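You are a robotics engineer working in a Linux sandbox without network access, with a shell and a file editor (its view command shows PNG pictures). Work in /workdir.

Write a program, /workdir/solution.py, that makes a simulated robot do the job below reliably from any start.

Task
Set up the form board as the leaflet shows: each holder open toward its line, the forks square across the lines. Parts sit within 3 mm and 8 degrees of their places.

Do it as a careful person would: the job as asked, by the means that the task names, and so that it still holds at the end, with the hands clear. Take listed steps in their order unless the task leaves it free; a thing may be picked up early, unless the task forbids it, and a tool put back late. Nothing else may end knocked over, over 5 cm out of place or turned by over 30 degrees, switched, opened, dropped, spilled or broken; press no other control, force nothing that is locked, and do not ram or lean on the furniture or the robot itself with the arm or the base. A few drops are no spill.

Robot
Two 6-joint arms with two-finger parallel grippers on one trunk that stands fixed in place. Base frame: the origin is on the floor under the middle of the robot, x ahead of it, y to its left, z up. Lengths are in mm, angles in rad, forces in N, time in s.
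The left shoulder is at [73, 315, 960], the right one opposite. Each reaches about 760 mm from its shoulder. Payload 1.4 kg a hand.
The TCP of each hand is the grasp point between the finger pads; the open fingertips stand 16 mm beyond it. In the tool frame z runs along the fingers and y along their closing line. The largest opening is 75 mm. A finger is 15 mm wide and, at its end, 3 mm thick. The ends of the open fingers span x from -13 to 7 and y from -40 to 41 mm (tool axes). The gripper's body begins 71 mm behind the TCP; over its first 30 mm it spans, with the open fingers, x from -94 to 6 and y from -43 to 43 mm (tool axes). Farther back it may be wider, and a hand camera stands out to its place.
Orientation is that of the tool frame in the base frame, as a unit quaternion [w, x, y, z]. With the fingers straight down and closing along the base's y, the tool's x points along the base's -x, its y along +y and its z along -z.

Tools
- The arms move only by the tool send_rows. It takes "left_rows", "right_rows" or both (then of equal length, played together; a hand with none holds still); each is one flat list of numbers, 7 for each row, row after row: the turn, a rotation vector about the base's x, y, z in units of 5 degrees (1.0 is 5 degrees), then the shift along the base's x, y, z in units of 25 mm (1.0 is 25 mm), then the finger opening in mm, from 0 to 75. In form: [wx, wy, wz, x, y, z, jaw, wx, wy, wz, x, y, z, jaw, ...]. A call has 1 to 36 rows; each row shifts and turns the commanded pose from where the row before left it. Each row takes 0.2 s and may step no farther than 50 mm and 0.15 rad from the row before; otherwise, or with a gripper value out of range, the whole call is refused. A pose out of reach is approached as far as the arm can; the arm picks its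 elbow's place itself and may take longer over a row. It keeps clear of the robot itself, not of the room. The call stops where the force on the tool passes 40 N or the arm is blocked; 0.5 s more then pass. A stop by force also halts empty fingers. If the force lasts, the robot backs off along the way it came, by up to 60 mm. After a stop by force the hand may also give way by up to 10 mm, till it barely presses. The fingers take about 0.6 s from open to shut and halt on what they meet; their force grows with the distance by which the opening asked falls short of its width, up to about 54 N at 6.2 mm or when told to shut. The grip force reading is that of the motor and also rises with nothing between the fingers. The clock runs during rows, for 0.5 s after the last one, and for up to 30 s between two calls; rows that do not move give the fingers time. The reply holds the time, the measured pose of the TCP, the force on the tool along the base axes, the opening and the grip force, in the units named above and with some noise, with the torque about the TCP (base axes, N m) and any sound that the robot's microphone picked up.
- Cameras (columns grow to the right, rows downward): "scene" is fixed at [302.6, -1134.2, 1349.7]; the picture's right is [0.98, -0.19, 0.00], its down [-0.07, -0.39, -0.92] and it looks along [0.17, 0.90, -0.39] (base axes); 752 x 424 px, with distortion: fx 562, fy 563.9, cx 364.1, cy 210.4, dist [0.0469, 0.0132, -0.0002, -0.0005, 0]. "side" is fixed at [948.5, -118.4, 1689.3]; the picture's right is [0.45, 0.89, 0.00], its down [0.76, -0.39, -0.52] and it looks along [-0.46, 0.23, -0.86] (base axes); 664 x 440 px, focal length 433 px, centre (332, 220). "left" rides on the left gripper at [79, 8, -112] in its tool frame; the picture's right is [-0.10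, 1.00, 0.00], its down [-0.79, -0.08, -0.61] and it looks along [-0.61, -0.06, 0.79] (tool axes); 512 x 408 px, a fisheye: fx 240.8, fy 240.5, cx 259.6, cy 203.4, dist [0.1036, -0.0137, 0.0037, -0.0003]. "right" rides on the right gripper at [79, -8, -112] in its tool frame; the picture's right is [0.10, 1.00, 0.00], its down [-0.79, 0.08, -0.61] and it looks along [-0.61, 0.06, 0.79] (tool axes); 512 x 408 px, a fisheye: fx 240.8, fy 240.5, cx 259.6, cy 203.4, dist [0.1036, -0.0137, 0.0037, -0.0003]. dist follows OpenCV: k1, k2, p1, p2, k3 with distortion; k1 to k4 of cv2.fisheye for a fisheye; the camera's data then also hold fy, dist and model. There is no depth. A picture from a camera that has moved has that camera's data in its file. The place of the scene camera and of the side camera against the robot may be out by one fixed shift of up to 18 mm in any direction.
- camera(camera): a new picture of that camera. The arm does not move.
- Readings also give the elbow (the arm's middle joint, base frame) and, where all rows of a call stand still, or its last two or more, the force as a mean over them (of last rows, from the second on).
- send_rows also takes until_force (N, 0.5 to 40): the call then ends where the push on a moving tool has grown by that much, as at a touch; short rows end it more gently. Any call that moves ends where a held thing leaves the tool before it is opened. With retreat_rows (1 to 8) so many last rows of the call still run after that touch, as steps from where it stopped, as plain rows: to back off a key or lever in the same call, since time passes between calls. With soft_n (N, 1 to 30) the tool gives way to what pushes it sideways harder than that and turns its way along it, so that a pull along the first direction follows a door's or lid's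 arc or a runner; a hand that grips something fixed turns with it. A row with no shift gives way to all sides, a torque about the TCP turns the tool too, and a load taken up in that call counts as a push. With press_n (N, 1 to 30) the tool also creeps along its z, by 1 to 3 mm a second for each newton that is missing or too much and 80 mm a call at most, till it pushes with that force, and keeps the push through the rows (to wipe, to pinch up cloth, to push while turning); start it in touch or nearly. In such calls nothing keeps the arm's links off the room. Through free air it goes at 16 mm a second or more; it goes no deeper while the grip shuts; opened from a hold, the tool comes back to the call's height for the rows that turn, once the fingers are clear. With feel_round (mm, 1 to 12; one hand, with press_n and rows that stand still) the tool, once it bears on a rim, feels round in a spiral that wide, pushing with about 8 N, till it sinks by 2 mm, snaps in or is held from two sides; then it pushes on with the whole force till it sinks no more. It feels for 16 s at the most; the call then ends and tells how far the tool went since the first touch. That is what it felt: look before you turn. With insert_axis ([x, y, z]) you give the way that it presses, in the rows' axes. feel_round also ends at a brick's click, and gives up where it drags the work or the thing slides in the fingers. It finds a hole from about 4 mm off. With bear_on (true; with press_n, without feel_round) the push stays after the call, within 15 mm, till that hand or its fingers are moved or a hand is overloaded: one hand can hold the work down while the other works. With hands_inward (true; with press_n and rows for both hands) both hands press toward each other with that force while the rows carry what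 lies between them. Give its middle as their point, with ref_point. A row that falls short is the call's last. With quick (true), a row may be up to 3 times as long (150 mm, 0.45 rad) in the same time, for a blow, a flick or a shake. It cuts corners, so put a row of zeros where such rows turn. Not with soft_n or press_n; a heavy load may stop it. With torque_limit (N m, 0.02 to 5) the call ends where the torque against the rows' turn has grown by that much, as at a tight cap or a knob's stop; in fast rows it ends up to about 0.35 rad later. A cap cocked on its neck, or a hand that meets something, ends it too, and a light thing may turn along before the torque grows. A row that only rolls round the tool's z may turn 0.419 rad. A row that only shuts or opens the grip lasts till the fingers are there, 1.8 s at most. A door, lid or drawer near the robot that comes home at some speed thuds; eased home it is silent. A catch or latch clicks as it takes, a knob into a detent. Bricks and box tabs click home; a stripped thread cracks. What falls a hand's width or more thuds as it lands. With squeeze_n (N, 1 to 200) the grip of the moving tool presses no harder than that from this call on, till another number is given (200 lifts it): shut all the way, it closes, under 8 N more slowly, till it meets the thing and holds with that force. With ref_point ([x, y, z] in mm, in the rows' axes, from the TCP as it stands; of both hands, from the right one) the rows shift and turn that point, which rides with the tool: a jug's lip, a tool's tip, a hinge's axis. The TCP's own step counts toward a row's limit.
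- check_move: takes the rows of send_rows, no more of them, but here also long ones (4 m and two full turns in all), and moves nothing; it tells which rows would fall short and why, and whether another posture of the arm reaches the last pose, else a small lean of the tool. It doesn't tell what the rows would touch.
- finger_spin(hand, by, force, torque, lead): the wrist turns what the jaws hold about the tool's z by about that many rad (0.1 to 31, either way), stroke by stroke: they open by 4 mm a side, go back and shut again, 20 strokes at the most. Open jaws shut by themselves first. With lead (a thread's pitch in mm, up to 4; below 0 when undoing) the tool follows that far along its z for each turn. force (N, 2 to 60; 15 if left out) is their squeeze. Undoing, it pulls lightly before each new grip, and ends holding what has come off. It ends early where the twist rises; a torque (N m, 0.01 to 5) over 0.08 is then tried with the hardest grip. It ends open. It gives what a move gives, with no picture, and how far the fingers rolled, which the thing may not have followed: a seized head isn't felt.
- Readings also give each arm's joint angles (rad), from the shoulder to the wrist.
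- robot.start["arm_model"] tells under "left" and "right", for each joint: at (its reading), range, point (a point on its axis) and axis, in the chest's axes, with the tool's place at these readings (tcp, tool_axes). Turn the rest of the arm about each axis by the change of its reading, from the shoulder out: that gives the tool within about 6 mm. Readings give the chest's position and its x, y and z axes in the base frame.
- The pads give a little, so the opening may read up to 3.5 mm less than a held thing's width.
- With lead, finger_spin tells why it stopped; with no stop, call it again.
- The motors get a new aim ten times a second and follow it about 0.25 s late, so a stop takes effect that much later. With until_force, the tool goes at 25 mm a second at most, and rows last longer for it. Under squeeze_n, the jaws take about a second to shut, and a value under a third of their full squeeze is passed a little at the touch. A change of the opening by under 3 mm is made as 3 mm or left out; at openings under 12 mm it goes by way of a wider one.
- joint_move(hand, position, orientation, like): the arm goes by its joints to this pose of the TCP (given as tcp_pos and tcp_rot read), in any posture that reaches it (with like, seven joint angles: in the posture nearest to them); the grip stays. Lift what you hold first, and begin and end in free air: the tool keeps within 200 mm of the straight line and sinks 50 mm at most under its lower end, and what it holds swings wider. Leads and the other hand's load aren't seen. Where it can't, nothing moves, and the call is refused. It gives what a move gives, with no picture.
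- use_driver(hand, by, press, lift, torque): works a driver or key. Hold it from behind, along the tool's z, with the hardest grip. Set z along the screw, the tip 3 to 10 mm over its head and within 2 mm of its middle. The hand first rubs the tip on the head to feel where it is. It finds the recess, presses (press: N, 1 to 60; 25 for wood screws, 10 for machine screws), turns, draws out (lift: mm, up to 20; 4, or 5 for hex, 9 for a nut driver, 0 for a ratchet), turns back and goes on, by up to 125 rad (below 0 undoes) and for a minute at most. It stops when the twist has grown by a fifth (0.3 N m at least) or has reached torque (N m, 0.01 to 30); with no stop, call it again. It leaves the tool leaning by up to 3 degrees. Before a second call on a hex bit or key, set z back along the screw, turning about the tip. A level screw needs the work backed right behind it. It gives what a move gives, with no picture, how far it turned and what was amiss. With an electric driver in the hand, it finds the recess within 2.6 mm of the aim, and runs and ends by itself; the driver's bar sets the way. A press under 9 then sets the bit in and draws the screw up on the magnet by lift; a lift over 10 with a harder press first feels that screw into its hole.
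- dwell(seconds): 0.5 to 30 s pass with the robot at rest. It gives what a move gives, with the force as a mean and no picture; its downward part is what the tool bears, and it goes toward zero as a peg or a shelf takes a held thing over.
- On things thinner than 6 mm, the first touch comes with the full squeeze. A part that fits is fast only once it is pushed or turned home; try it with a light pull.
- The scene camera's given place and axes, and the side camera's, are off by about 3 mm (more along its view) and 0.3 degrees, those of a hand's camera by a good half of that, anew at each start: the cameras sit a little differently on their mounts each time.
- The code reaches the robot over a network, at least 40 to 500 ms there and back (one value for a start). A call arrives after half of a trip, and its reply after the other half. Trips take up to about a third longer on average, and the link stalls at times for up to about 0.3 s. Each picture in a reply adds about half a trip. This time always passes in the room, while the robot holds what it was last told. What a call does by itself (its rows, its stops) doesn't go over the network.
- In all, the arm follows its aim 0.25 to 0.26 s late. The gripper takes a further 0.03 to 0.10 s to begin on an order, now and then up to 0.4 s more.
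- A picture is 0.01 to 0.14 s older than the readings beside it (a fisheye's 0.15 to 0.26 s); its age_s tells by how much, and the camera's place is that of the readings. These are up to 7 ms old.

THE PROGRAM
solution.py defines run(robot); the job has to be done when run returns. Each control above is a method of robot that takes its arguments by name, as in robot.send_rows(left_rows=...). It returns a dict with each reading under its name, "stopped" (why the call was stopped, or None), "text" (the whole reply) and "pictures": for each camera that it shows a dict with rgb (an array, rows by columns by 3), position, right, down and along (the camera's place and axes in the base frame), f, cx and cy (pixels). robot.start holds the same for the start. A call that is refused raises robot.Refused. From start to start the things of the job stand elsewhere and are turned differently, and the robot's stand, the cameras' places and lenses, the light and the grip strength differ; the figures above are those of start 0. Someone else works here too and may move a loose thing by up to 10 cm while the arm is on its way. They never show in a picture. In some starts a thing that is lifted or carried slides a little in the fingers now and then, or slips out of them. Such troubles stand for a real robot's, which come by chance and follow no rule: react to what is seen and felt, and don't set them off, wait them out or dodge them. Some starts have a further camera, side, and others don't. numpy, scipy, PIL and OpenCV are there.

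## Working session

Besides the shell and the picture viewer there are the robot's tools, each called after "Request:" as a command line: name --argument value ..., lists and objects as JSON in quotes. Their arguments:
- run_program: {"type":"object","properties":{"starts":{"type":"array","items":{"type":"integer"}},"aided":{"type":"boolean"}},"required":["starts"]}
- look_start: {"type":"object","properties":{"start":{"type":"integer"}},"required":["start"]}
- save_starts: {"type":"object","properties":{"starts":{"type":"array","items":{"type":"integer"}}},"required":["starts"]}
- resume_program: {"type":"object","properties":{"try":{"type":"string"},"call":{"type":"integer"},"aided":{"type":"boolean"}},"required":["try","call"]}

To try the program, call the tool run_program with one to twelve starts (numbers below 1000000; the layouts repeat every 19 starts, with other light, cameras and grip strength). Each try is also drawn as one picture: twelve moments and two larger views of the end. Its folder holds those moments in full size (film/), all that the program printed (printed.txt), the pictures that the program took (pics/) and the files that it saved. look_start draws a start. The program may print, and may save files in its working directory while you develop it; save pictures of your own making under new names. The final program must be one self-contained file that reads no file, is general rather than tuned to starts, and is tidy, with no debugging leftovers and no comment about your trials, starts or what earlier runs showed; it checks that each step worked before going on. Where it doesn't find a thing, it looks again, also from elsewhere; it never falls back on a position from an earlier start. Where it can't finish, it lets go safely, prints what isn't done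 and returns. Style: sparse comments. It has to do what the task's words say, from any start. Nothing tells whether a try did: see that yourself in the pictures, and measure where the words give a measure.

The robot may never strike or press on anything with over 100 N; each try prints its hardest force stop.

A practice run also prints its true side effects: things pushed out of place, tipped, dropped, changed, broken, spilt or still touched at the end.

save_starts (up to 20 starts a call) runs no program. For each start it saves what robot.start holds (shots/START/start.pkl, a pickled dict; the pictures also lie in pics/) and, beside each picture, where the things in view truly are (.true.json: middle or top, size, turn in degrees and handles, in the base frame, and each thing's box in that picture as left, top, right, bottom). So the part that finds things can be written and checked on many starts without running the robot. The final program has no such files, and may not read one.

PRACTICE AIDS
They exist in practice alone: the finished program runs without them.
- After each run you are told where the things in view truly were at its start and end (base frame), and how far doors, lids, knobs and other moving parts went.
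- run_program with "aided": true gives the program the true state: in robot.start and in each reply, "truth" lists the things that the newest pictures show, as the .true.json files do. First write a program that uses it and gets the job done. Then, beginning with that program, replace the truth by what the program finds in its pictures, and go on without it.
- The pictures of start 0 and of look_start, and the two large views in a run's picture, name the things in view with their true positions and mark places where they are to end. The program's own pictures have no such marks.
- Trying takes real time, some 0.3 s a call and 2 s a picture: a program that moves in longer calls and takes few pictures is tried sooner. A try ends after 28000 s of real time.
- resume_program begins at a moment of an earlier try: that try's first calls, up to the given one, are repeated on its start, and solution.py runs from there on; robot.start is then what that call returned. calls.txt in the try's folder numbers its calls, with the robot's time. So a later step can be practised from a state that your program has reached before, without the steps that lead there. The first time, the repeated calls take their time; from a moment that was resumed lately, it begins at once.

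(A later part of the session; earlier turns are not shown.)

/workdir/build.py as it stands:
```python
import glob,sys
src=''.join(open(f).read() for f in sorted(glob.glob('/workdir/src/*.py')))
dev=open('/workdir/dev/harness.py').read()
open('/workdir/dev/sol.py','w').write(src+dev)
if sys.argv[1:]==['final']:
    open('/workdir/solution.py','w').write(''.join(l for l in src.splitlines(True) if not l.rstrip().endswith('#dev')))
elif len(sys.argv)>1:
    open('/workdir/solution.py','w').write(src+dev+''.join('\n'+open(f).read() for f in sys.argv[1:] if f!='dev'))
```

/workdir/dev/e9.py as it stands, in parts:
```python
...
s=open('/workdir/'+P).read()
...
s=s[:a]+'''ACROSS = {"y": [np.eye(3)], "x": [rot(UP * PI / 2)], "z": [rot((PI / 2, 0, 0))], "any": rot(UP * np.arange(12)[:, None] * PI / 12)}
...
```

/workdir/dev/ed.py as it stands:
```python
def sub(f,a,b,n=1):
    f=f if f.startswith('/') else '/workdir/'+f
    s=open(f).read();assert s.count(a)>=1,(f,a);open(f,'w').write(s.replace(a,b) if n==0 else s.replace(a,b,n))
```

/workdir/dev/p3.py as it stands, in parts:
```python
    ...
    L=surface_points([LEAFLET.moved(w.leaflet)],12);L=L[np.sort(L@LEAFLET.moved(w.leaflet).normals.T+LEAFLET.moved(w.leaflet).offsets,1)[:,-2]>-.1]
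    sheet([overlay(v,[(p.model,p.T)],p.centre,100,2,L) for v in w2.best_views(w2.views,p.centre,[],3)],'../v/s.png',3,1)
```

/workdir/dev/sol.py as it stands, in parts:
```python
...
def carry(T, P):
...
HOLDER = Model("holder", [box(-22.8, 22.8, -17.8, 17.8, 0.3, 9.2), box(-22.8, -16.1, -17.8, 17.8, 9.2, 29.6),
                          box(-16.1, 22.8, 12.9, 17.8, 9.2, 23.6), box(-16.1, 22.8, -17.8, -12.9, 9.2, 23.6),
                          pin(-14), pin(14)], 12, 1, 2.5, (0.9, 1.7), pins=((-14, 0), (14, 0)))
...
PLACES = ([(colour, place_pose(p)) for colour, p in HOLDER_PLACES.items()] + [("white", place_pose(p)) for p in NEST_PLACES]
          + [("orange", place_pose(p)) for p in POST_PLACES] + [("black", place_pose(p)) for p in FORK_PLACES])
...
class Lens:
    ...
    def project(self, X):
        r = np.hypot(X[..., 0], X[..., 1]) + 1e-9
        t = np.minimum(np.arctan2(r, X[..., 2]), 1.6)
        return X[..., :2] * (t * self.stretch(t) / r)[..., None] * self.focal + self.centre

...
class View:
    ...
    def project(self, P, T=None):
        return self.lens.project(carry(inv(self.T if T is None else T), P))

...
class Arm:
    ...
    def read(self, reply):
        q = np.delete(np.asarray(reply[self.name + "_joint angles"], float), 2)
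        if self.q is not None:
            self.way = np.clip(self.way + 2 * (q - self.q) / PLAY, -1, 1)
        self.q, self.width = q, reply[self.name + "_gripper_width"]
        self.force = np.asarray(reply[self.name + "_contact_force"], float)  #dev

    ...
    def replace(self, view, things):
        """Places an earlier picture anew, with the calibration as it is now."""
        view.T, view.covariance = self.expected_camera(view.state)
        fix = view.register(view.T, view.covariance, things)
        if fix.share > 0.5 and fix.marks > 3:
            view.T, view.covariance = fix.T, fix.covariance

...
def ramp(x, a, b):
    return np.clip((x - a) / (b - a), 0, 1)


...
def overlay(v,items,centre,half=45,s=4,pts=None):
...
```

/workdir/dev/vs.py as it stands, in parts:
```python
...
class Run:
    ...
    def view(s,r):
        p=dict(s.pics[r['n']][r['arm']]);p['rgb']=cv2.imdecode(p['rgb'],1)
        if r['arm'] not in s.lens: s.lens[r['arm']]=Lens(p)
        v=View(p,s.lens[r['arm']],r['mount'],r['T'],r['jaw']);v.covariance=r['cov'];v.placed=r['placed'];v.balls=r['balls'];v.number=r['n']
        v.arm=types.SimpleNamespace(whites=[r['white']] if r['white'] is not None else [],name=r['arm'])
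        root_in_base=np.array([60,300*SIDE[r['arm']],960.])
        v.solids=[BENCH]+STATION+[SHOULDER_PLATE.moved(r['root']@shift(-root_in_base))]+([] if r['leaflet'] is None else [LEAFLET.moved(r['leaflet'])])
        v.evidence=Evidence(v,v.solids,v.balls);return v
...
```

```bash
cd /workdir && awk -F'[][]' '$2>=205 && $2<=245' runs/014_start39/log.txt | grep -v review | cut -c1-220; echo; awk -F'[][]' '$2>=345' runs/014_start39/log.txt | grep -E "white|stock|black" | cut -c1-150 | grep -v inspected
```

```text
[205] before pick orange [299.4 208.9  22. ] tilt 0 yaw -45.7 [0.77 0.64 0.28 0.25] err [ 2.4  0.9 -0.4] tilt 0/0 dyaw 0.0 
[208] at grasp [ 0.33 -0.16  0.12 -1.08 -1.43 -0.4 ] opening 42
[209] gripped 15.7 of 13
[210] hold gripped w 15.7 stay [-0.1  0.8  0.4] alt [-7.7  1.   1.2] gain 0.05 of 0.58 noreg err [ 2.   0.1 -2. ] tilt 0/0 dyaw 0.0
[211] no way to the place [0.5]
[211] replanned [-55. -61.   0.] 0.5047016106452054
[211] no way to the place [0.5]
[211] replanned [-55. -61.   0.] 0.5047016106452054
[211] no way to the place [0.5]
[211] replanned [-55. -61.   0.] 0.5222016106452053
[211] no way to the place [0.52]
[211] replanned [-55. -61.   0.] 0.924291847409472
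[211] no way to the place [0.92]
[211] replanned [-92.66 224.71  10.1 ] None
[213] hold carried w 15.7 stay [-0.   0.1  0. ] alt [-3.3 -1.   2.1] gain 0.03 of 0.60  err [-0.4 -1.3 -3.4] tilt 56/56 dyaw 0.0
[218] released orange [-93.8 206.9   8.8] tilt 92 yaw -13.8 [1.17 0.88 0.41 0.25] err [ 0.5  0.1 -1. ] tilt 92/91 dyaw 0.0 
[222] inspected orange [-93.4 207.    9.3] tilt 92 yaw -14.2 [1.05 0.82 0.33 0.12] err [ 0.9  0.2 -0.5] tilt 92/91 dyaw 0.0 
[222] === orange [-93 206   9] tilt 92 left cost 14.8 tool tilt 2 grasp at [ 0.  0. 16.] dir [1. 0. 0.] y [0. 1. 0.] RELAY [-110.  311.   10.] t 580 cpu 120
[224] before pick orange [-93.6 207.    9.2] tilt 92 yaw -15.9 [1.06 0.83 0.34 0.17] err [ 0.7  0.3 -0.5] tilt 92/91 dyaw 0.0 
[225] at grasp [ 0.12 -0.13  0.08 -0.58 -0.28 -0.7 ] opening 42
[226] gripped 11.6 of 13
[227] hold gripped w 11.6 stay [ 0.1 -0.2 -0.3] alt [ 0.3  0.1 -0.7] gain -0.00 of 0.44  err [ 0.3 -0.1 -1.1] tilt 92/91 dyaw 0.0
[230] hold carried w 11.6 stay [-0. -0. -0.] alt [-0.1 -0.  -0. ] gain 0.02 of 0.52  err [-0.2  0.3  0.8] tilt 90/89 dyaw 0.0
[235] released orange [-100.   335.9    9.4] tilt 91 yaw 161.9 [1.17 0.87 0.42 0.25] err [ 0.3  0.1 -0.5] tilt 91/91 dyaw 0.0 
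[239] inspected orange [-100.4  335.4   10. ] tilt 91 yaw 155.1 [1.18 0.9  0.42 0.18] err [-0.  -0.4  0.1] tilt 91/91 dyaw 0.0 
[239] === orange [-100  335   10] tilt 91 left cost 5.2 tool tilt 38 grasp at [ 0.  0. 32.] dir [ 0.8  0.  -0.6] y [0. 1. 0.] DIRECT [-55. -61.   0.] t 621 cpu 127
[241] before pick orange [-100.3  335.3   10.1] tilt 91 yaw 154.9 [1.16 0.85 0.41 0.25] err [-0.  -0.5  0.2] tilt 91/91 dyaw 0.0 
[244] at grasp [-0.28  0.54 -0.27  3.02  0.75 -0.91] opening 42
[245] gripped 16.2 of 13

[347] review white [ -90.01 -148.02   13.4 ] [0.02 0.08 0.61 0.23] [0.13 0.03 0.24 0.  ] [0.97 0.  ]
[347] before pick black [-74.8  34.8   8.9] tilt 0 yaw 30.1 [0.51 0.18 0.52 0.25] err [ 0.2 -0.2  0.9] tilt 0/0 dyaw 0.1 
[358] released black [ -90.  -104.7    8.2] tilt 0 yaw -0.1 [0.68 0.33 0.44 0.25] err [-0.   0.3  0.2] tilt 0/0 dyaw -0.1 SITS
[360] review white [ -90.01 -148.02   13.4 ] [-0.01  0.1   1.    0.23] [0.12 0.01 0.17 0.07] [1.55 0.  ]
[362] review black [ -90.01 -104.72    8.25] [0.14 0.28 1.   0.68] [0.51 0.23 0.36 0.25] [0.38 0.01]
[364] review white [ -90.01 -148.02   13.4 ] [-0.01  0.03  0.95  0.23] [0.19 0.07 0.18 0.12] [6.46 2.57]
[364] review white [ 0.49 21.23 27.04] [-0.08 -0.12  1.    0.22] [ 0.26 -0.    0.42  0.1 ] [13.44  0.36]
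[367] stock 16 {'black': -1} open 0 leaflet [234. -33.] views 45
[367]     black [ -90.4 -105.1    9.4] tilt 0 yaw 180.0 [0.62 0.41 0.33 0.25]
[367]     black [  35.1 -155.2    9.5] tilt 0 yaw -134.1 [0.54 0.39 0.24 0.25]
[367]     black [  0.3 140.    9.2] tilt 0 yaw 1.2 [0.49 0.34 0.26 0.25]
[367]     black [66.7 69.9  8.8] tilt 0 yaw -89.6 [0.4  0.29 0.17 0.19]
[367]     black [  0.2 -75.3   8.9] tilt 0 yaw -0.8 [0.34 0.23 0.24 0.25]
[367]     black [-87.8 378.4   7.8] tilt 104 yaw 157.7 [0.57 1.2  0.17 0.05]
[367]     white [ -89.9 -148.5   14.1] tilt 0 yaw -78.2 [0.15 0.01 0.22 0.03]
[367]     white [ 0.  21.8 13.6] tilt 0 yaw 3.2 [ 0.26 -0.    0.42  0.1 ]
```

```bash
cd /workdir && for d in runs/014*[2-7]; do echo "== $d"; grep -E "TROUBLE|no way|no room|replanned|NO STEP|SLID|missed|pushed|CLEAR|^\[[0-9]*\] stock" $d/log.txt | cut -c1-170; done; cat dev/st.py | head -30
```

```text
== runs/014_start42
[38] stock 15 {} open 15 leaflet [ 186. -114.] views 19
[353] stock 15 {} open 0 leaflet [ 186. -114.] views 45
== runs/014_start43
[38] stock 15 {} open 15 leaflet [224.   4.] views 19
[187] hold missed w 11.5 stay [-0.1 -0.3 -0.4] alt [-0.1 -0.7  0.1] gain -0.00 of 0.47  err [-0.3  0.3 -1.1] tilt 2/2 dyaw 0.0
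[344] stock 15 {} open 0 leaflet [224.   4.] views 45
== runs/014_start44
[36] stock 15 {} open 15 leaflet [234.  68.] views 18
[293] pushed [ 1.82 -0.06  3.05] [ 3.8 -3.5  0.5]
[340] hold missed w 12.6 stay [-0.1 -0.2  0.2] alt [-2.5 -0.7  0.6] gain 0.03 of 0.12 noreg err [ 0.8  1.6 -0.8] tilt 2/2 dyaw -1.6
[360] stock 14 {'green': 1} open 1 leaflet [234.  68.] views 45
[373] stock 15 {} open 0 leaflet [234.  68.] views 45
== runs/014_start45
[40] stock 15 {} open 15 leaflet [212. -92.] views 20
[122] hold carried w 45.2 SLID [1.4 2.6 4. ] alt [1.4 2.6 4. ] gain 0.38 of 1.09 noreg err [-0.9 -1.9 -1.1] tilt 92/91 dyaw -0.6
[405] stock 15 {} open 0 leaflet [212. -92.] views 45
== runs/014_start47
[40] stock 15 {} open 15 leaflet [232.  33.] views 20
[172] no way to the pick
[246] no way to the place [0.63]
[246] replanned [-55. -61.   0.] 0.7113876490513013
[329] pushed [1.41 0.11 0.36] [ 1.8 -2.6 -0.2]
[369] stock 15 {} open 0 leaflet [232.  33.] views 45
import sys,glob,re,collections
# hold looks that slid or are off, insertion tries, reviews
for f in sorted(glob.glob(f'/workdir/runs/{sys.argv[1]}*/log.txt')):
    print(f.split('/')[-2]);col='';c=collections.Counter();over=0
    for l in open(f):
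        l=re.sub(r' +',' ',l.strip()).replace('[ ','[').replace(' ]',']');w=l.split()
        if len(w)<2: continue
        if w[1]=='===':
            col=w[2]+(' tips' if ' 57.]' in l else '');c['steps']+=1
        if w[1]=='over': over+=1
        if w[1] in('released','===','replanned') and over: c['tries%d'%over]+=1;over=0
        if w[1]=='pushed': c['pushed']+=1
        if w[1]=='review': c['review']+=1
        if w[1]=='hold':
            c['hold']+=1
            m=re.search(r'err \[(.*?)\] tilt (\d+)/(\d+)',l);bad=False
            if m:
                e=[float(x) for x in m[1].split()];bad=max(abs(e[0]),abs(e[1]))>2.2 or abs(e[2])>3.2 or abs(int(m[2])-int(m[3]))>4
            if bad or 'SLID' in l: print('  ','BAD' if bad else 'ok ',col,l[:150])
    print('  ',dict(c))
```

```bash
cd /workdir && grep green runs/014_start44/log.txt | cut -c1-170 | tail -12; sed -n '/^class Evidence/,/^class Patch/p' src/50_finding.py; ls runs/014_start44/crops | tail -22 | tr '\n' ' '; cat dev/vs.py
```

```text
[88] === green [ 106 -261   11] tilt 0 right cost 5.8 tool tilt 22 grasp at [-9.  0. 16.] dir [ 0.4  0.  -0.9] y [0. 1. 0.] RELAY [-18.   5.  14.] t 235 cpu 65
[90] before pick green [ 106.9 -261.9   11.9] tilt 0 yaw -62.5 [0.91 0.57 0.62 0.25] err [-0.1  0.1 -0.3] tilt 0/0 dyaw 0.5 
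[102] released green [-17.2   4.5  25.9] tilt 0 yaw 135.2 [0.87 0.41 0.61 0.25] err [-0.2 -0.5 -0.3] tilt 0/0 dyaw 0.2 
[106] inspected green [-17.4   4.2  25.9] tilt 0 yaw 135.1 [0.75 0.32 0.68 0.25] err [-0.4 -0.8 -0.3] tilt 0/0 dyaw 0.1 
[106] === green [-17   4  25] tilt 0 right cost 0.3 tool tilt 15 grasp at [-9.  0. 16.] dir [-0.3  0.  -1. ] y [-0. -1.  0.] DIRECT [  80. -200.    0.] t 271 cpu 72
[108] before pick green [-17.4   4.4  25.7] tilt 0 yaw 135.1 [0.76 0.34 0.7  0.25] err [-0.4 -0.6 -0.5] tilt 0/0 dyaw 0.1 
[121] released green [  79.9 -200.1   11.5] tilt 0 yaw 135.0 [0.89 0.51 0.6  0.25] err [-0.1 -0.1 -0.7] tilt 0/0 dyaw 0.0 SITS
[319] review green [  79.93 -200.09   11.54] [-0.06  0.35  0.72  0.89] [ 0.37 -0.12  0.49  0.25] [0.58 0.01]
[356] review green [  79.93 -200.09   11.54] [-0.28  0.43  0.97  0.89] [ 0.03 -0.27  0.41  0.06] [0.15 0.01]
[360] stock 14 {'green': 1} open 1 leaflet [234.  68.] views 45
[373] inspected green [  79.9 -200.3   11.4] tilt 0 yaw 135.2 [0.56 0.31 0.53 0.18] err [-0.1 -0.3 -0.8] tilt 0/0 dyaw 0.2 SITS
[373]     green [  79.9 -200.3   11.4] tilt 0 yaw 135.2 [0.56 0.31 0.53 0.18]
class Evidence:
    """Per pixel, from -100 to 100, how much it speaks for each colour being there instead of the bare station."""

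    def __init__(self, view, solids, balls):
        lens, eye = view.lens, view.T[:3, 3].astype(np.float32)
        rays = (lens.grid[::2, ::2] @ view.T[:3, :3].T).astype(np.float32)
        hits = np.array([s.hit(eye, rays) for s in solids])
        far = np.minimum(hits.min(0), FAR)
        tag = np.where(far < FAR, np.array([s.tag for s in solids])[hits.argmin(0)], "")
        for ball in balls - eye:
            covered = (rays @ ball > np.sqrt(max(ball @ ball - 65 ** 2, 1))) & (far > norm(ball))
            far[covered], tag[covered] = norm(ball), "arm"
        P = eye + rays * far[..., None]
        slack = int(np.clip(1.5 + 1.5 * np.sqrt(np.trace(view.doubt(carry(view.T, 250 * UP))[3:, 3:])), 2, 6))
        inside = lens.inside(np.stack(np.meshgrid(*map(np.arange, lens.size)), -1))
        free = inside & (view.hand == FAR)
        bench = lens.full((tag == "bench") & (P[..., 2] > TABLE - 1) & (np.abs(P[..., :2] - (120, 0)) < (320, 675)).all(-1))
        top = ((tag == "board") | (tag == "rack")) & (P[..., 2] > -0.1)
        ink = sample(INK, (P[..., :2] + INK_ORIGIN)[..., ::-1]) < slack * far / lens.focal[0]
        self.bench, top = shrunk(bench & free, slack), shrunk(lens.full(top) & free, slack)
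        self.plain, self.printed = top & ~lens.full(ink), top & lens.full(ink)
        self.open = lens.full(np.isin(tag, ("bench", "board", "rack", ""))) & free
        self.front = np.where(inside, np.minimum(lens.full(far), view.hand), 0).astype(np.uint16)

        whites = view.arm.whites or [np.full(3, view.white)]
        hue, saturation, value = cv2.split(cv2.cvtColor(view.rgb / np.median(whites, 0).astype(np.float32), cv2.COLOR_RGB2HSV))
        lit, strong = ramp(value, 0.03, 0.09), ramp(saturation, 0.44, 0.6)
        member = {c: strong * ramp(np.abs((hue - h + 180) % 360 - 180), w + 6, w) for c, (h, w) in HUES.items()}
        maps = {c: lit * (2 * m - 1) for c, m in member.items()}
        maps["mat"] = ramp(saturation, 0.14, 0.24) * ramp(np.abs(hue - 162), 28, 18) * lit
        neutral = np.maximum(ramp(saturation, 0.25, 0.13), ramp(saturation * value, 0.05, 0.025))
        shade, wide_shade = (1 - value / (cv2.morphologyEx(value, cv2.MORPH_CLOSE, np.ones((n, n))) + 0.01) for n in (17, 49))

        def against_ground(could_be, on_top, on_ink=0.0):
            sure = np.where(self.bench, 1, np.where(self.plain, on_top, on_ink * top))
            return could_be * (1 + sure) - 1

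        maps["white"] = against_ground(neutral * np.maximum(ramp(value, 0.14, 0.3), ~self.bench), 0)
        maps["white or shadow"] = against_ground(neutral * ramp(value, 0.14, 0.3), 0.9 * ramp(wide_shade, 0.07, 0.2) - 0.2)
        maps["black"] = against_ground(neutral * ramp(value, 0.38, 0.24), 1, 0.6)
        maps["steel"] = against_ground(np.maximum(neutral * (0.7 + 0.3 * ramp(value, 0.1, 0.2)), 0.6 * ramp(value, 0.25, 0.15)),
                                       1.7 * ramp(shade, 0.08, 0.26) - 0.7)
        maps["bore"] = 2 * ramp(shade, 0.15, 0.45) * ramp(value, 0.6, 0.4) - 1
        self.maps = {c: (100 * m).astype(np.int8) for c, m in maps.items()}

    def hints(self, colour):
        return self.maps["white or shadow" if colour == "white" else colour]

    def cover(self, view, model, T):
        """Leaves out what a held part hides."""
        hidden = np.zeros(self.front.shape, np.uint8)
        cv2.fillConvexPoly(hidden, cv2.convexHull(view.project(carry(T, model.hull)).astype(np.int32)), 1)
        hidden = ~shrunk(hidden == 0, 6)
        self.front[hidden], self.open[hidden] = 0, False


class Patch:
0272_hold.jpg 0275_hold.jpg 0280_rel.jpg 0283_bef.jpg 0287_hold.jpg 0290_hold.jpg 0296_rel.jpg 0298_bef.jpg 0301_hold.jpg 0304_hold.jpg 0309_rel.jpg 0312_bef.jpg 0316_hold.jpg 0319_hold.jpg 0326_rel.jpg 0329_bef.jpg 0334_hold.jpg 0337_hold.jpg 0340_hold.jpg 0349_rel.jpg 0360_ins.jpg 0373_ins.jpg # rebuilds recorded views: load(run) -> list of dict(rec, view)
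from sol import *
import pickle,types
def recs(d):
    f=open(f'/workdir/runs/{d}/views.pkl','rb');out=[]
    while True:
        try: out.append(pickle.load(f))
        except (EOFError,pickle.UnpicklingError): return out
def pictures(d):
    f=open(f'/workdir/runs/{d}/calls.pkl','rb');out={};i=0;start=None
    while True:
        try: n,kw,r=pickle.load(f)
        except (EOFError,pickle.UnpicklingError): return out,start
        if i==0: start=r
        if 'pictures' in r: out[i]=r['pictures']
        i+=1
_L={}
class Run:
    def __init__(s,d):
        s.d=d;s.recs=recs(d);s.pics,s.start=pictures(d);s.B=true_board(s.start) if 'truth' in s.start else None;s.lens={}
    def view(s,r):
        p=dict(s.pics[r['n']][r['arm']]);p['rgb']=cv2.imdecode(p['rgb'],1)
        if r['arm'] not in s.lens: s.lens[r['arm']]=Lens(p)
        v=View(p,s.lens[r['arm']],r['mount'],r['T'],r['jaw']);v.covariance=r['cov'];v.placed=r['placed'];v.balls=r['balls'];v.number=r['n']
        v.arm=types.SimpleNamespace(whites=[r['white']] if r['white'] is not None else [],name=r['arm'])
        root_in_base=np.array([60,300*SIDE[r['arm']],960.])
        v.solids=[BENCH]+STATION+[SHOULDER_PLATE.moved(r['root']@shift(-root_in_base))]+([] if r['leaflet'] is None else [LEAFLET.moved(r['leaflet'])])
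        v.evidence=Evidence(v,v.solids,v.balls);return v
    def truth(s,r): return true_parts((r['truth'],s.B))
```

```bash
cd /workdir/dev && export OMP_NUM_THREADS=1 OPENBLAS_NUM_THREADS=1 && grep -n "^HUES" ../src/*.py; cat > g1.py <<'E'
from vs import *
ims=[];T=PLACES[3][1]
for d,ns in (('014_start44',(319,356)),('014_start42',(192,250)),('014_start43',(316,))):
  R=Run(d)
  for r in R.recs:
    if r['n'] in ns:
        v=R.view(r);c=carry(T,HOLDER.middle);a=overlay(v,[],c,32,4)
        uv=np.rint(v.project(carry(T,HOLDER.few_points))).astype(int);w=r['white']
        hsv=cv2.cvtColor(v.rgb/w.astype(np.float32),cv2.COLOR_RGB2HSV)
        m=np.zeros(hsv.shape[:2],np.uint8);cv2.fillConvexPoly(m,cv2.convexHull(v.project(carry(T,HOLDER.hull[HOLDER.hull[:,2]>0])).astype(np.int32)),1);m=cv2.erode(m,np.ones((5,5)))>0
        print(d,r['n'],'holder',np.percentile(hsv[m],[10,50,90],axis=0).T.round(2).tolist())
        b=v.evidence.bench
        if b.sum()>100: print('   mat',np.percentile(hsv[b],[10,50,90],axis=0).T.round(2).tolist())
        keep=v.rgb;v.rgb=np.repeat(((v.evidence.maps['green'].astype(int)+100)*1.27).astype(np.uint8)[...,None],3,-1);ims.append(np.vstack([a,overlay(v,[],c,32,4)]))
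cv2.imwrite('../v/s.png',np.hstack(ims)[...,::-1])
E
python3 g1.py
```

```text
../src/50_finding.py:4:HUES = {"red": (1, 9), "orange": (23, 8), "yellow": (51, 10), "green": (127, 14), "blue": (230, 16)}
014_start44 319 holder [[67.03, 126.06, 134.55], [0.08, 0.55, 0.86], [0.09, 0.33, 0.72]]
   mat [[148.49, 151.65, 153.29], [0.3, 0.33, 0.37], [0.43, 0.59, 0.65]]Traceback (most recent call last):
  File "/workdir/dev/g1.py", line 14, in <module>
    keep=v.rgb;v.rgb=np.repeat(((v.evidence.maps['green'].astype(int)+100)*1.27).astype(np.uint8)[...,None],3,-1);ims.append(np.vstack([a,overlay(v,[],c,32,4)]))
               ^^^^^
AttributeError: property 'rgb' of 'View' object has no setter
```

View /workdir/v/s.png

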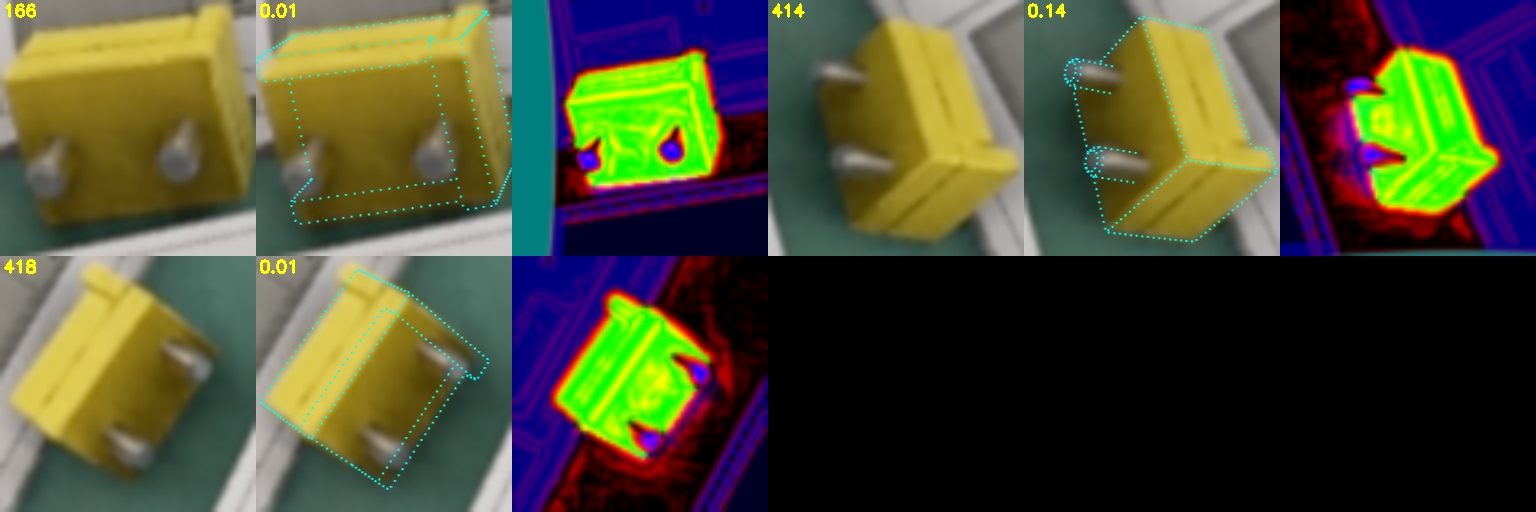

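```bash
cd /workdir/dev && export OMP_NUM_THREADS=1 OPENBLAS_NUM_THREADS=1 && python3 - <<'E'
s=open('g1.py').read()
s=s.replace("keep=v.rgb;v.rgb=np.repeat(","v=types.SimpleNamespace(project=v.project,evidence=v.evidence);v.rgb=np.repeat(")
open('g1.py','w').write(s)
E
python3 g1.py
```

```text
014_start44 319 holder [[67.03, 126.06, 134.55], [0.08, 0.55, 0.86], [0.09, 0.33, 0.72]]
   mat [[148.49, 151.65, 153.29], [0.3, 0.33, 0.37], [0.43, 0.59, 0.65]]
014_start44 356 holder [[110.46, 130.74, 135.13], [0.38, 0.53, 0.88], [0.09, 0.3, 0.51]]
   mat [[146.97, 151.25, 153.4], [0.33, 0.36, 0.4], [0.28, 0.52, 0.6]]
014_start42 192 holder [[123.02, 133.09, 135.06], [0.45, 0.59, 0.91], [0.11, 0.32, 0.53]]
   mat [[156.43, 158.36, 160.24], [0.35, 0.37, 0.4], [0.34, 0.47, 0.64]]
014_start42 250 holder [[103.17, 131.63, 134.29], [0.44, 0.56, 0.82], [0.13, 0.29, 0.45]]
   mat [[155.58, 157.66, 159.02], [0.3, 0.33, 0.36], [0.53, 0.61, 0.65]]
014_start43 316 holder [[54.32, 130.02, 136.45], [0.06, 0.48, 0.78], [0.14, 0.41, 0.77]]
   mat [[150.73, 153.61, 156.02], [0.29, 0.32, 0.35], [0.51, 0.68, 0.73]]
```

View /workdir/v/s.png

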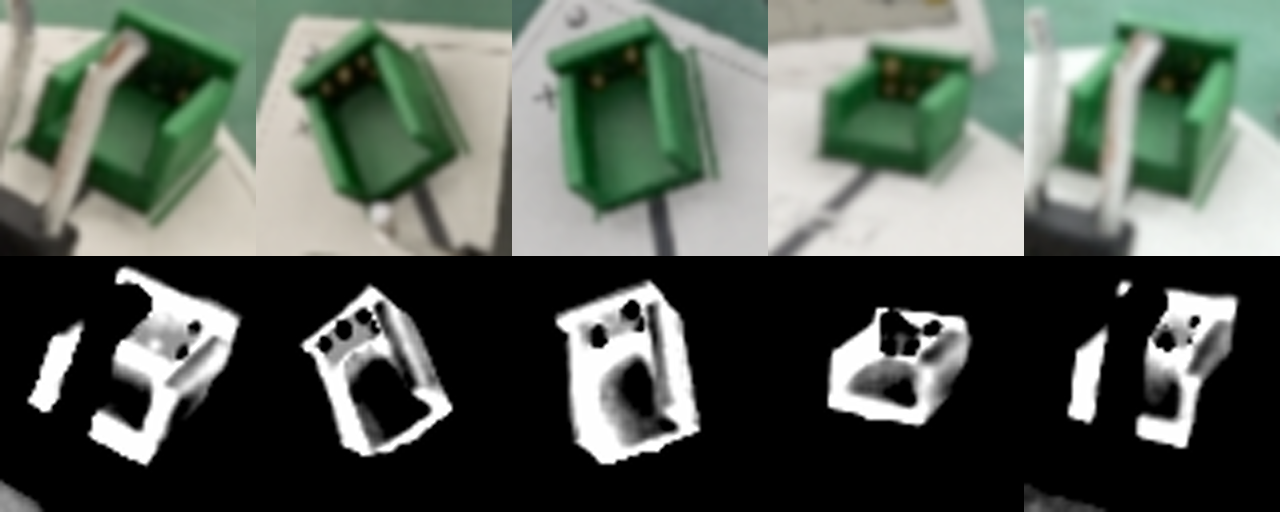

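```bash
cd /workdir/dev && cat h6.py h5.py; sed -n '/^class Patch/,/^def seeds_near/p' ../src/50_finding.py | head -120
```

```text
# single-view global search for holders (or other kinds) against the truth
from vs import *
import sys,os,collections
kind=sys.argv[1];M={m.kind:m for m in MODELS.values()}[kind];F=f'cases_{kind}.pkl'
if not os.path.exists(F):
    out=[];RUNS={};cnt=collections.Counter()
    for d in ['013_start33','013_start46','013_start41','013_start53','013_start50','013_start30']:
        R=Run(d)
        for r in R.recs:
            if r['hold'] or not r['truth'] or not r['placed'] or not r['parts']: continue
            for m,ct,t in R.truth(r):
                if m is not M or norm(ct-r['T'][:3,3])>310: continue
                c=[c for c,T,_ in r['parts'] if MODELS[c] is M and norm(carry(T,M.middle)-ct)<15]
                key=(d,tuple((ct/12).round()));seated=t['tilt']<3 and ct[2]>5 and abs(ct[1])<240 and abs(ct[0])<150
                if not c or cnt[key]>=(1 if seated else 5): continue
                v=R.view(r);things=[(k,T) for k,T,_ in r['parts'] if not(k==c[0] and norm(carry(T,M.middle)-ct)<15)]
                if Lookout.shown(v,ct+12*SIGHTS[::10]+(0,0,8),[(MODELS[k],T) for k,T in things]).mean()<.85: continue
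                cnt[key]+=1;out.append((d,r,c[0],ct,t,things))
        R.recs=None;R.start=None;R.pics={c[1]['n']:R.pics[c[1]['n']] for c in out if c[0]==d};R.lens={};RUNS[d]=R
    pickle.dump((out,RUNS),open(F,'wb'))
out,RUNS=pickle.load(open(F,'rb'))
if len(sys.argv)>2: M.detail=float(sys.argv[2])
if len(sys.argv)>3: M.boost=(1,float(sys.argv[3]))
w=Job.__new__(Job);w.random=np.random.default_rng(0);res=[];rng=np.random.default_rng(1)
for d,r,c,ct,t,things in out:
    v=RUNS[d].view(r);w.solids=v.solids;things=[(MODELS[k],T) for k,T in things]
    f=w.fit(c,ct+rng.normal(size=3)*3,[v],things);e=norm(carry(f.T,M.middle)-ct);dt=abs(np.degrees(angle(f.T[:3,2],UP))-t['tilt'])
    dy=abs((np.degrees(np.arctan2(f.T[1,0],f.T[0,0]))-t['yaw'])%360-180) if M is HOLDER and abs(f.T[2,0])<.8 else 0
    res.append((e<6 and dt<12 and dy<15,f.value,f.lead,ct[0]>190 and abs(ct[1])<100))
o=np.array(res,float);ok=o[:,0]>0;print(sys.argv[1:],len(o),'right',ok.mean().round(2),'value',np.percentile(o[ok,1],[5,50]),'lead',np.percentile(o[ok,2],[10,25,50]),'wrong leads',np.sort(o[~ok,2])[::-1][:8],'far one',o[o[:,3]>0][:,[0,2]].tolist() and np.round(o[o[:,3]>0][:,[0,2]],2).tolist())
if os.environ.get('V'):
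    from sheet import sheet
    ims=[];lab=[]
    for (d,r,c,ct,t,things),x in zip(out,res):
        if not x[3]: continue
        v=RUNS[d].view(r);w.solids=v.solids;f=w.fit(c,ct,[v],[]);p=Patch(v,ct,M.reach+10,c,[]);s=2*p.half+1;mp=p.maps[0].reshape(3,s,s)
        a=overlay(v,[(M,f.T)],ct,32,4);ims+=[overlay(v,[],ct,32,4),a,cv2.resize(np.dstack([np.clip(norm(p.fields[0]).reshape(s,s)*255,0,255),(mp[0]+1)*127,(mp[1]+1)*127]).astype(np.uint8),a.shape[:2])[::-1,::-1]];lab+=[str(r['n']),'%.2f'%f.lead,'']
    sheet(ims,'/workdir/v/s.png',6,1,lab)
# value of a local fit at the places, with the part there and without
from vs import *
import sys,collections
w=Job.__new__(Job);w.random=np.random.default_rng(0);res=collections.defaultdict(list);cnt=collections.Counter()
for d in sys.argv[1:]:
    R=Run(d)
    for r in R.recs[::3]:
        if r['hold'] or not r['truth'] or not r['placed']: continue
        v=None
        for c,T in PLACES:
            m=MODELS[c];ct=carry(T,m.middle)
            if norm(ct-r['T'][:3,3])>270: continue
            near=[(norm(x[1]-ct),x) for x in R.truth(r) if norm(x[1]-ct)<40];there=bool(near) and near[0][0]<2.5 and near[0][1][0] is m
            if near and not there: continue
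            cnt[m.kind,there]+=1
            if m is not NEST and cnt[m.kind,there]%5: continue
            v=v or R.view(r);w.solids=v.solids
            things=[(MODELS[k],A) for k,A,_ in r['parts'] if norm(A[:3,3]-T[:3,3])>5]
            if w.shown(v,carry(T,m.hull)+(0,0,1),things)[m.hull[:,2]>-1].mean()<.8: continue
            f=w.fit(c,carry(T,m.centre),[v],things,T);res[m.kind,there].append((f.value,f.inside+.6*f.edges,*m.apart(f.T,T)))
for k in sorted(res):
    o=np.array(res[k]);print(k,len(o),'value',np.percentile(o[:,0],[0,5,25,50,75,95,100]),'norm',np.percentile(o[:,1],[0,5,50,95,100]),'off p50,95',np.percentile(o[:,2],[50,95]))
class Patch:
    """A straightened cut-out of a picture round a point, on which poses of one part are scored."""

    def __init__(self, view, centre, radius, colour, things):
        self.view, self.colour, self.model = view, colour, MODELS[colour]
        self.eye, evidence = view.T[:3, 3], view.evidence
        to = centre - self.eye
        self.frame = pose(align(view.T[:3, 2], unit(to)) @ view.T[:3, :3], self.eye)
        self.focal = min(1.1 * view.lens.focal[0], 1.3 * norm(to))
        self.half = int(self.focal * radius / norm(to)) + 2
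        xy = np.moveaxis(np.mgrid[-self.half:self.half + 1, -self.half:self.half + 1][::-1], 0, -1) / self.focal
        local = unit(np.dstack([xy, np.ones(xy.shape[:2])]))
        rays = local @ self.frame[:3, :3].T
        uv = view.lens.project(rays @ view.T[:3, :3]).astype(np.float32)

        def cut(image, how=cv2.INTER_LINEAR):
            return cv2.remap(image.astype(np.float32), uv, None, how)

        front, taken = cut(evidence.front, cv2.INTER_NEAREST), np.zeros(xy.shape[:2], bool)
        for model, T in things:
            near = norm(np.cross(rays, carry(T, model.middle) - self.eye)) < model.radius
            if near.any():
                there = depth(model.solids, carry(inv(T), self.eye), rays[near] @ T[:3, :3])
                front[near] = np.minimum(front[near], there)
                taken[near] |= np.isfinite(there) & (model is self.model or colour in ("white", "black"))
        front[[0, -1]] = front[:, [0, -1]] = 0
        self.front = (cv2.erode(front, np.ones((2, 2))) * local[..., 2] + 2.5).astype(np.float32).ravel()
        taken = ~shrunk(~taken, 2)
        maps = np.array([cut(evidence.maps[c]) / 100 for c in (colour, "steel", "bore")])
        maps = np.where(taken, np.minimum(maps, 0), maps)
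        beside_colour = ramp(cv2.dilate(maps[0], disc(2)), 0, 0.6)
        if colour in HUES:
            # the steel mirrors the part's colour
            maps[1] = np.maximum(maps[1], beside_colour * (1.1 - 0.5 * maps[0]) - 1)

        self.image = view.rgb
        image = np.log(cut(self.image) + 40)
        if colour == "white":
            image, own = 1.6 * image - 1.3 * cv2.GaussianBlur(image, (0, 0), 2.5), 1 - cut(evidence.printed)
        else:
            own = cut(evidence.bench | evidence.plain) * (0.5 if colour in HUES else 1)
            own = np.maximum(own, beside_colour)
        gx, gy = (cv2.Sobel(image, cv2.CV_32F, *d) / 8 for d in ((1, 0), (0, 1)))
        field = np.dstack([(gy * gy - gx * gx).mean(2), -2 * (gx * gy).mean(2)])
        size = np.sqrt(norm(field)) + 1e-6
        weight = ramp(size, 0.006, 0.04) * (size / cv2.dilate(size, np.ones((3, 3)))) ** 1.5
        field *= (weight * (0.3 + 0.7 * own) * ~taken / size ** 2)[..., None]
        self.maps = [np.ravel([cv2.GaussianBlur(m, (0, 0), s) for m in maps]) for s in (0.5, 1.3)]
        self.fields = [(cv2.GaussianBlur(field, (0, 0), s) * gain).reshape(-1, 2) for s, gain in ((0.7, 1.2), (1.8, 1.7))]
        self.worth = min((240 / norm(to)) ** 2, 1.3)

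    def measure(self, T, coarse=0):
        """Per pose: the evidence inside the outline, that of the edges, and how much of the part is in sight."""
        t, side = self.model.templates, 2 * self.half + 1
        M = (inv(self.frame) @ T).astype(np.float32)
        R, p = np.swapaxes(M[:, :3, :3], 1, 2), M[:, None, :3, 3]
        k = (-(R @ (M[:, :3, :3] @ self.model.middle + M[:, :3, 3])[..., None])[..., 0] @ SIGHTS.T).argmax(1)

        def place(P):
            X = P @ R + p
            xy = X[..., :2] / np.maximum(X[..., 2:], 1)
            at = np.clip(xy * np.float32(self.focal) + np.float32(self.half + 0.5), 0, side - 1).astype(np.int32)
            index = at[..., 1] * side + at[..., 0]
            return xy, index, X[..., 2] < self.front[index]

        _, index, seen = place(t.spots[k])
        area = t.areas[k] * seen
        inside = (area * self.maps[coarse][index + t.tags[k] * side * side]).sum(1)
        xy, index, seen = place(t.points[k])
        along = t.along[k] @ R
        dx, dy = (along[..., i] - along[..., 2] * xy[..., i] for i in (0, 1))
        length, field = np.hypot(dx, dy) + 1e-9, self.fields[coarse][index]
        match = np.maximum((field[..., 0] * (dx * dx - dy * dy) + field[..., 1] * 2 * dx * dy) / length, 0)
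        edges = ((match - 0.2 * length) * seen * t.weights[k]).sum(1)
        return inside * self.model.boost[0], edges * self.model.boost[1], area.sum(1) / t.areas[k].sum(1)


def match(patches, T, coarse=0):
    total = sum(p.worth * (inside + 0.6 * edges) for p in patches for inside, edges, _ in [p.measure(T, coarse)])
    return total / sum(p.worth for p in patches)


# ---------------------------------------------------------------- fitting a part's pose

def support_gap(model, T, solids):
    """How far the part is above what could bear it; below zero it is sunk in."""
    P = carry(T, model.few_points)
    gap = distance(solids, P)
    sunk = (gap < 0) & (P[..., 2] > -17) & (model.few_points[:, 2] < -0.5)
    if sunk.any():
        gap[sunk] = np.maximum(gap[sunk], 6 - HOLES.query(P[sunk][:, :2], distance_upper_bound=20)[0])
    return gap.min(-1)


def moved_about(T, centre, step):
    """Poses turned about a point of theirs and shifted, both in the outer frame's axes."""
    R, at = rot(step[..., :3]) @ T[..., :3, :3], carry(T, centre) + step[..., 3:]
    return pose(R, at - R @ centre)


def climb(score, T, centre, spread, random, counts, coarse_rounds, brood=14):
    """Improves the best poses by shrinking random steps; score takes poses and whether the search is still coarse."""
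    value = score(T, 1)
    for k, count in enumerate(counts):
        T = T[np.argsort(-value)[:count]]
        steps = random.normal(size=(len(T), brood + 2 * k, 6)) * spread * 0.75 ** k
        steps *= random.random(steps.shape) < 0.6
        steps[:, 0] = 0
        tried = moved_about(T[:, None], centre, steps)
        values = score(tried.reshape(-1, 4, 4), int(k < coarse_rounds)).reshape(len(T), -1)
        T, value = tried[np.arange(len(T)), values.argmax(1)], values.max(1)
    order = np.argsort(-value)
    return T[order], value[order]


def distinct(model, T, count):
    kept = [0]
    for k in range(1, len(T)):
        if len(kept) < count and model.apart(T[kept], T[k])[1].min() > 0.45:
            kept.append(k)
```

```bash
cd /workdir/dev && export OMP_NUM_THREADS=1 OPENBLAS_NUM_THREADS=1 && (python3 h6.py holder > a.txt &  cp sol.py /tmp/sol_old.py; sleep 5; python3 - <<'E'
from ed import sub
sub('src/50_finding.py','ramp(saturation, 0.44, 0.6)','ramp(saturation, 0.33, 0.5)')
sub('src/50_finding.py','"green": (127, 14)','"green": (126, 13)')
E
cd .. && python3 build.py && cd dev && python3 h6.py holder > b.txt; wait); cut -c1-200 a.txt b.txt; python3 g1.py >/dev/null
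```

```text
['holder'] 81 right 0.99 value [0.83 1.17] lead [0.08 0.15 0.25] wrong leads [0.02] far one [[1.0, 0.04], [1.0, 0.15], [0.0, 0.02]]
['holder'] 81 right 0.95 value [0.96 1.22] lead [0.1  0.17 0.25] wrong leads [0.06 0.02 0.02 0.  ] far one [[0.0, 0.0], [1.0, 0.17], [0.0, 0.06]]
```

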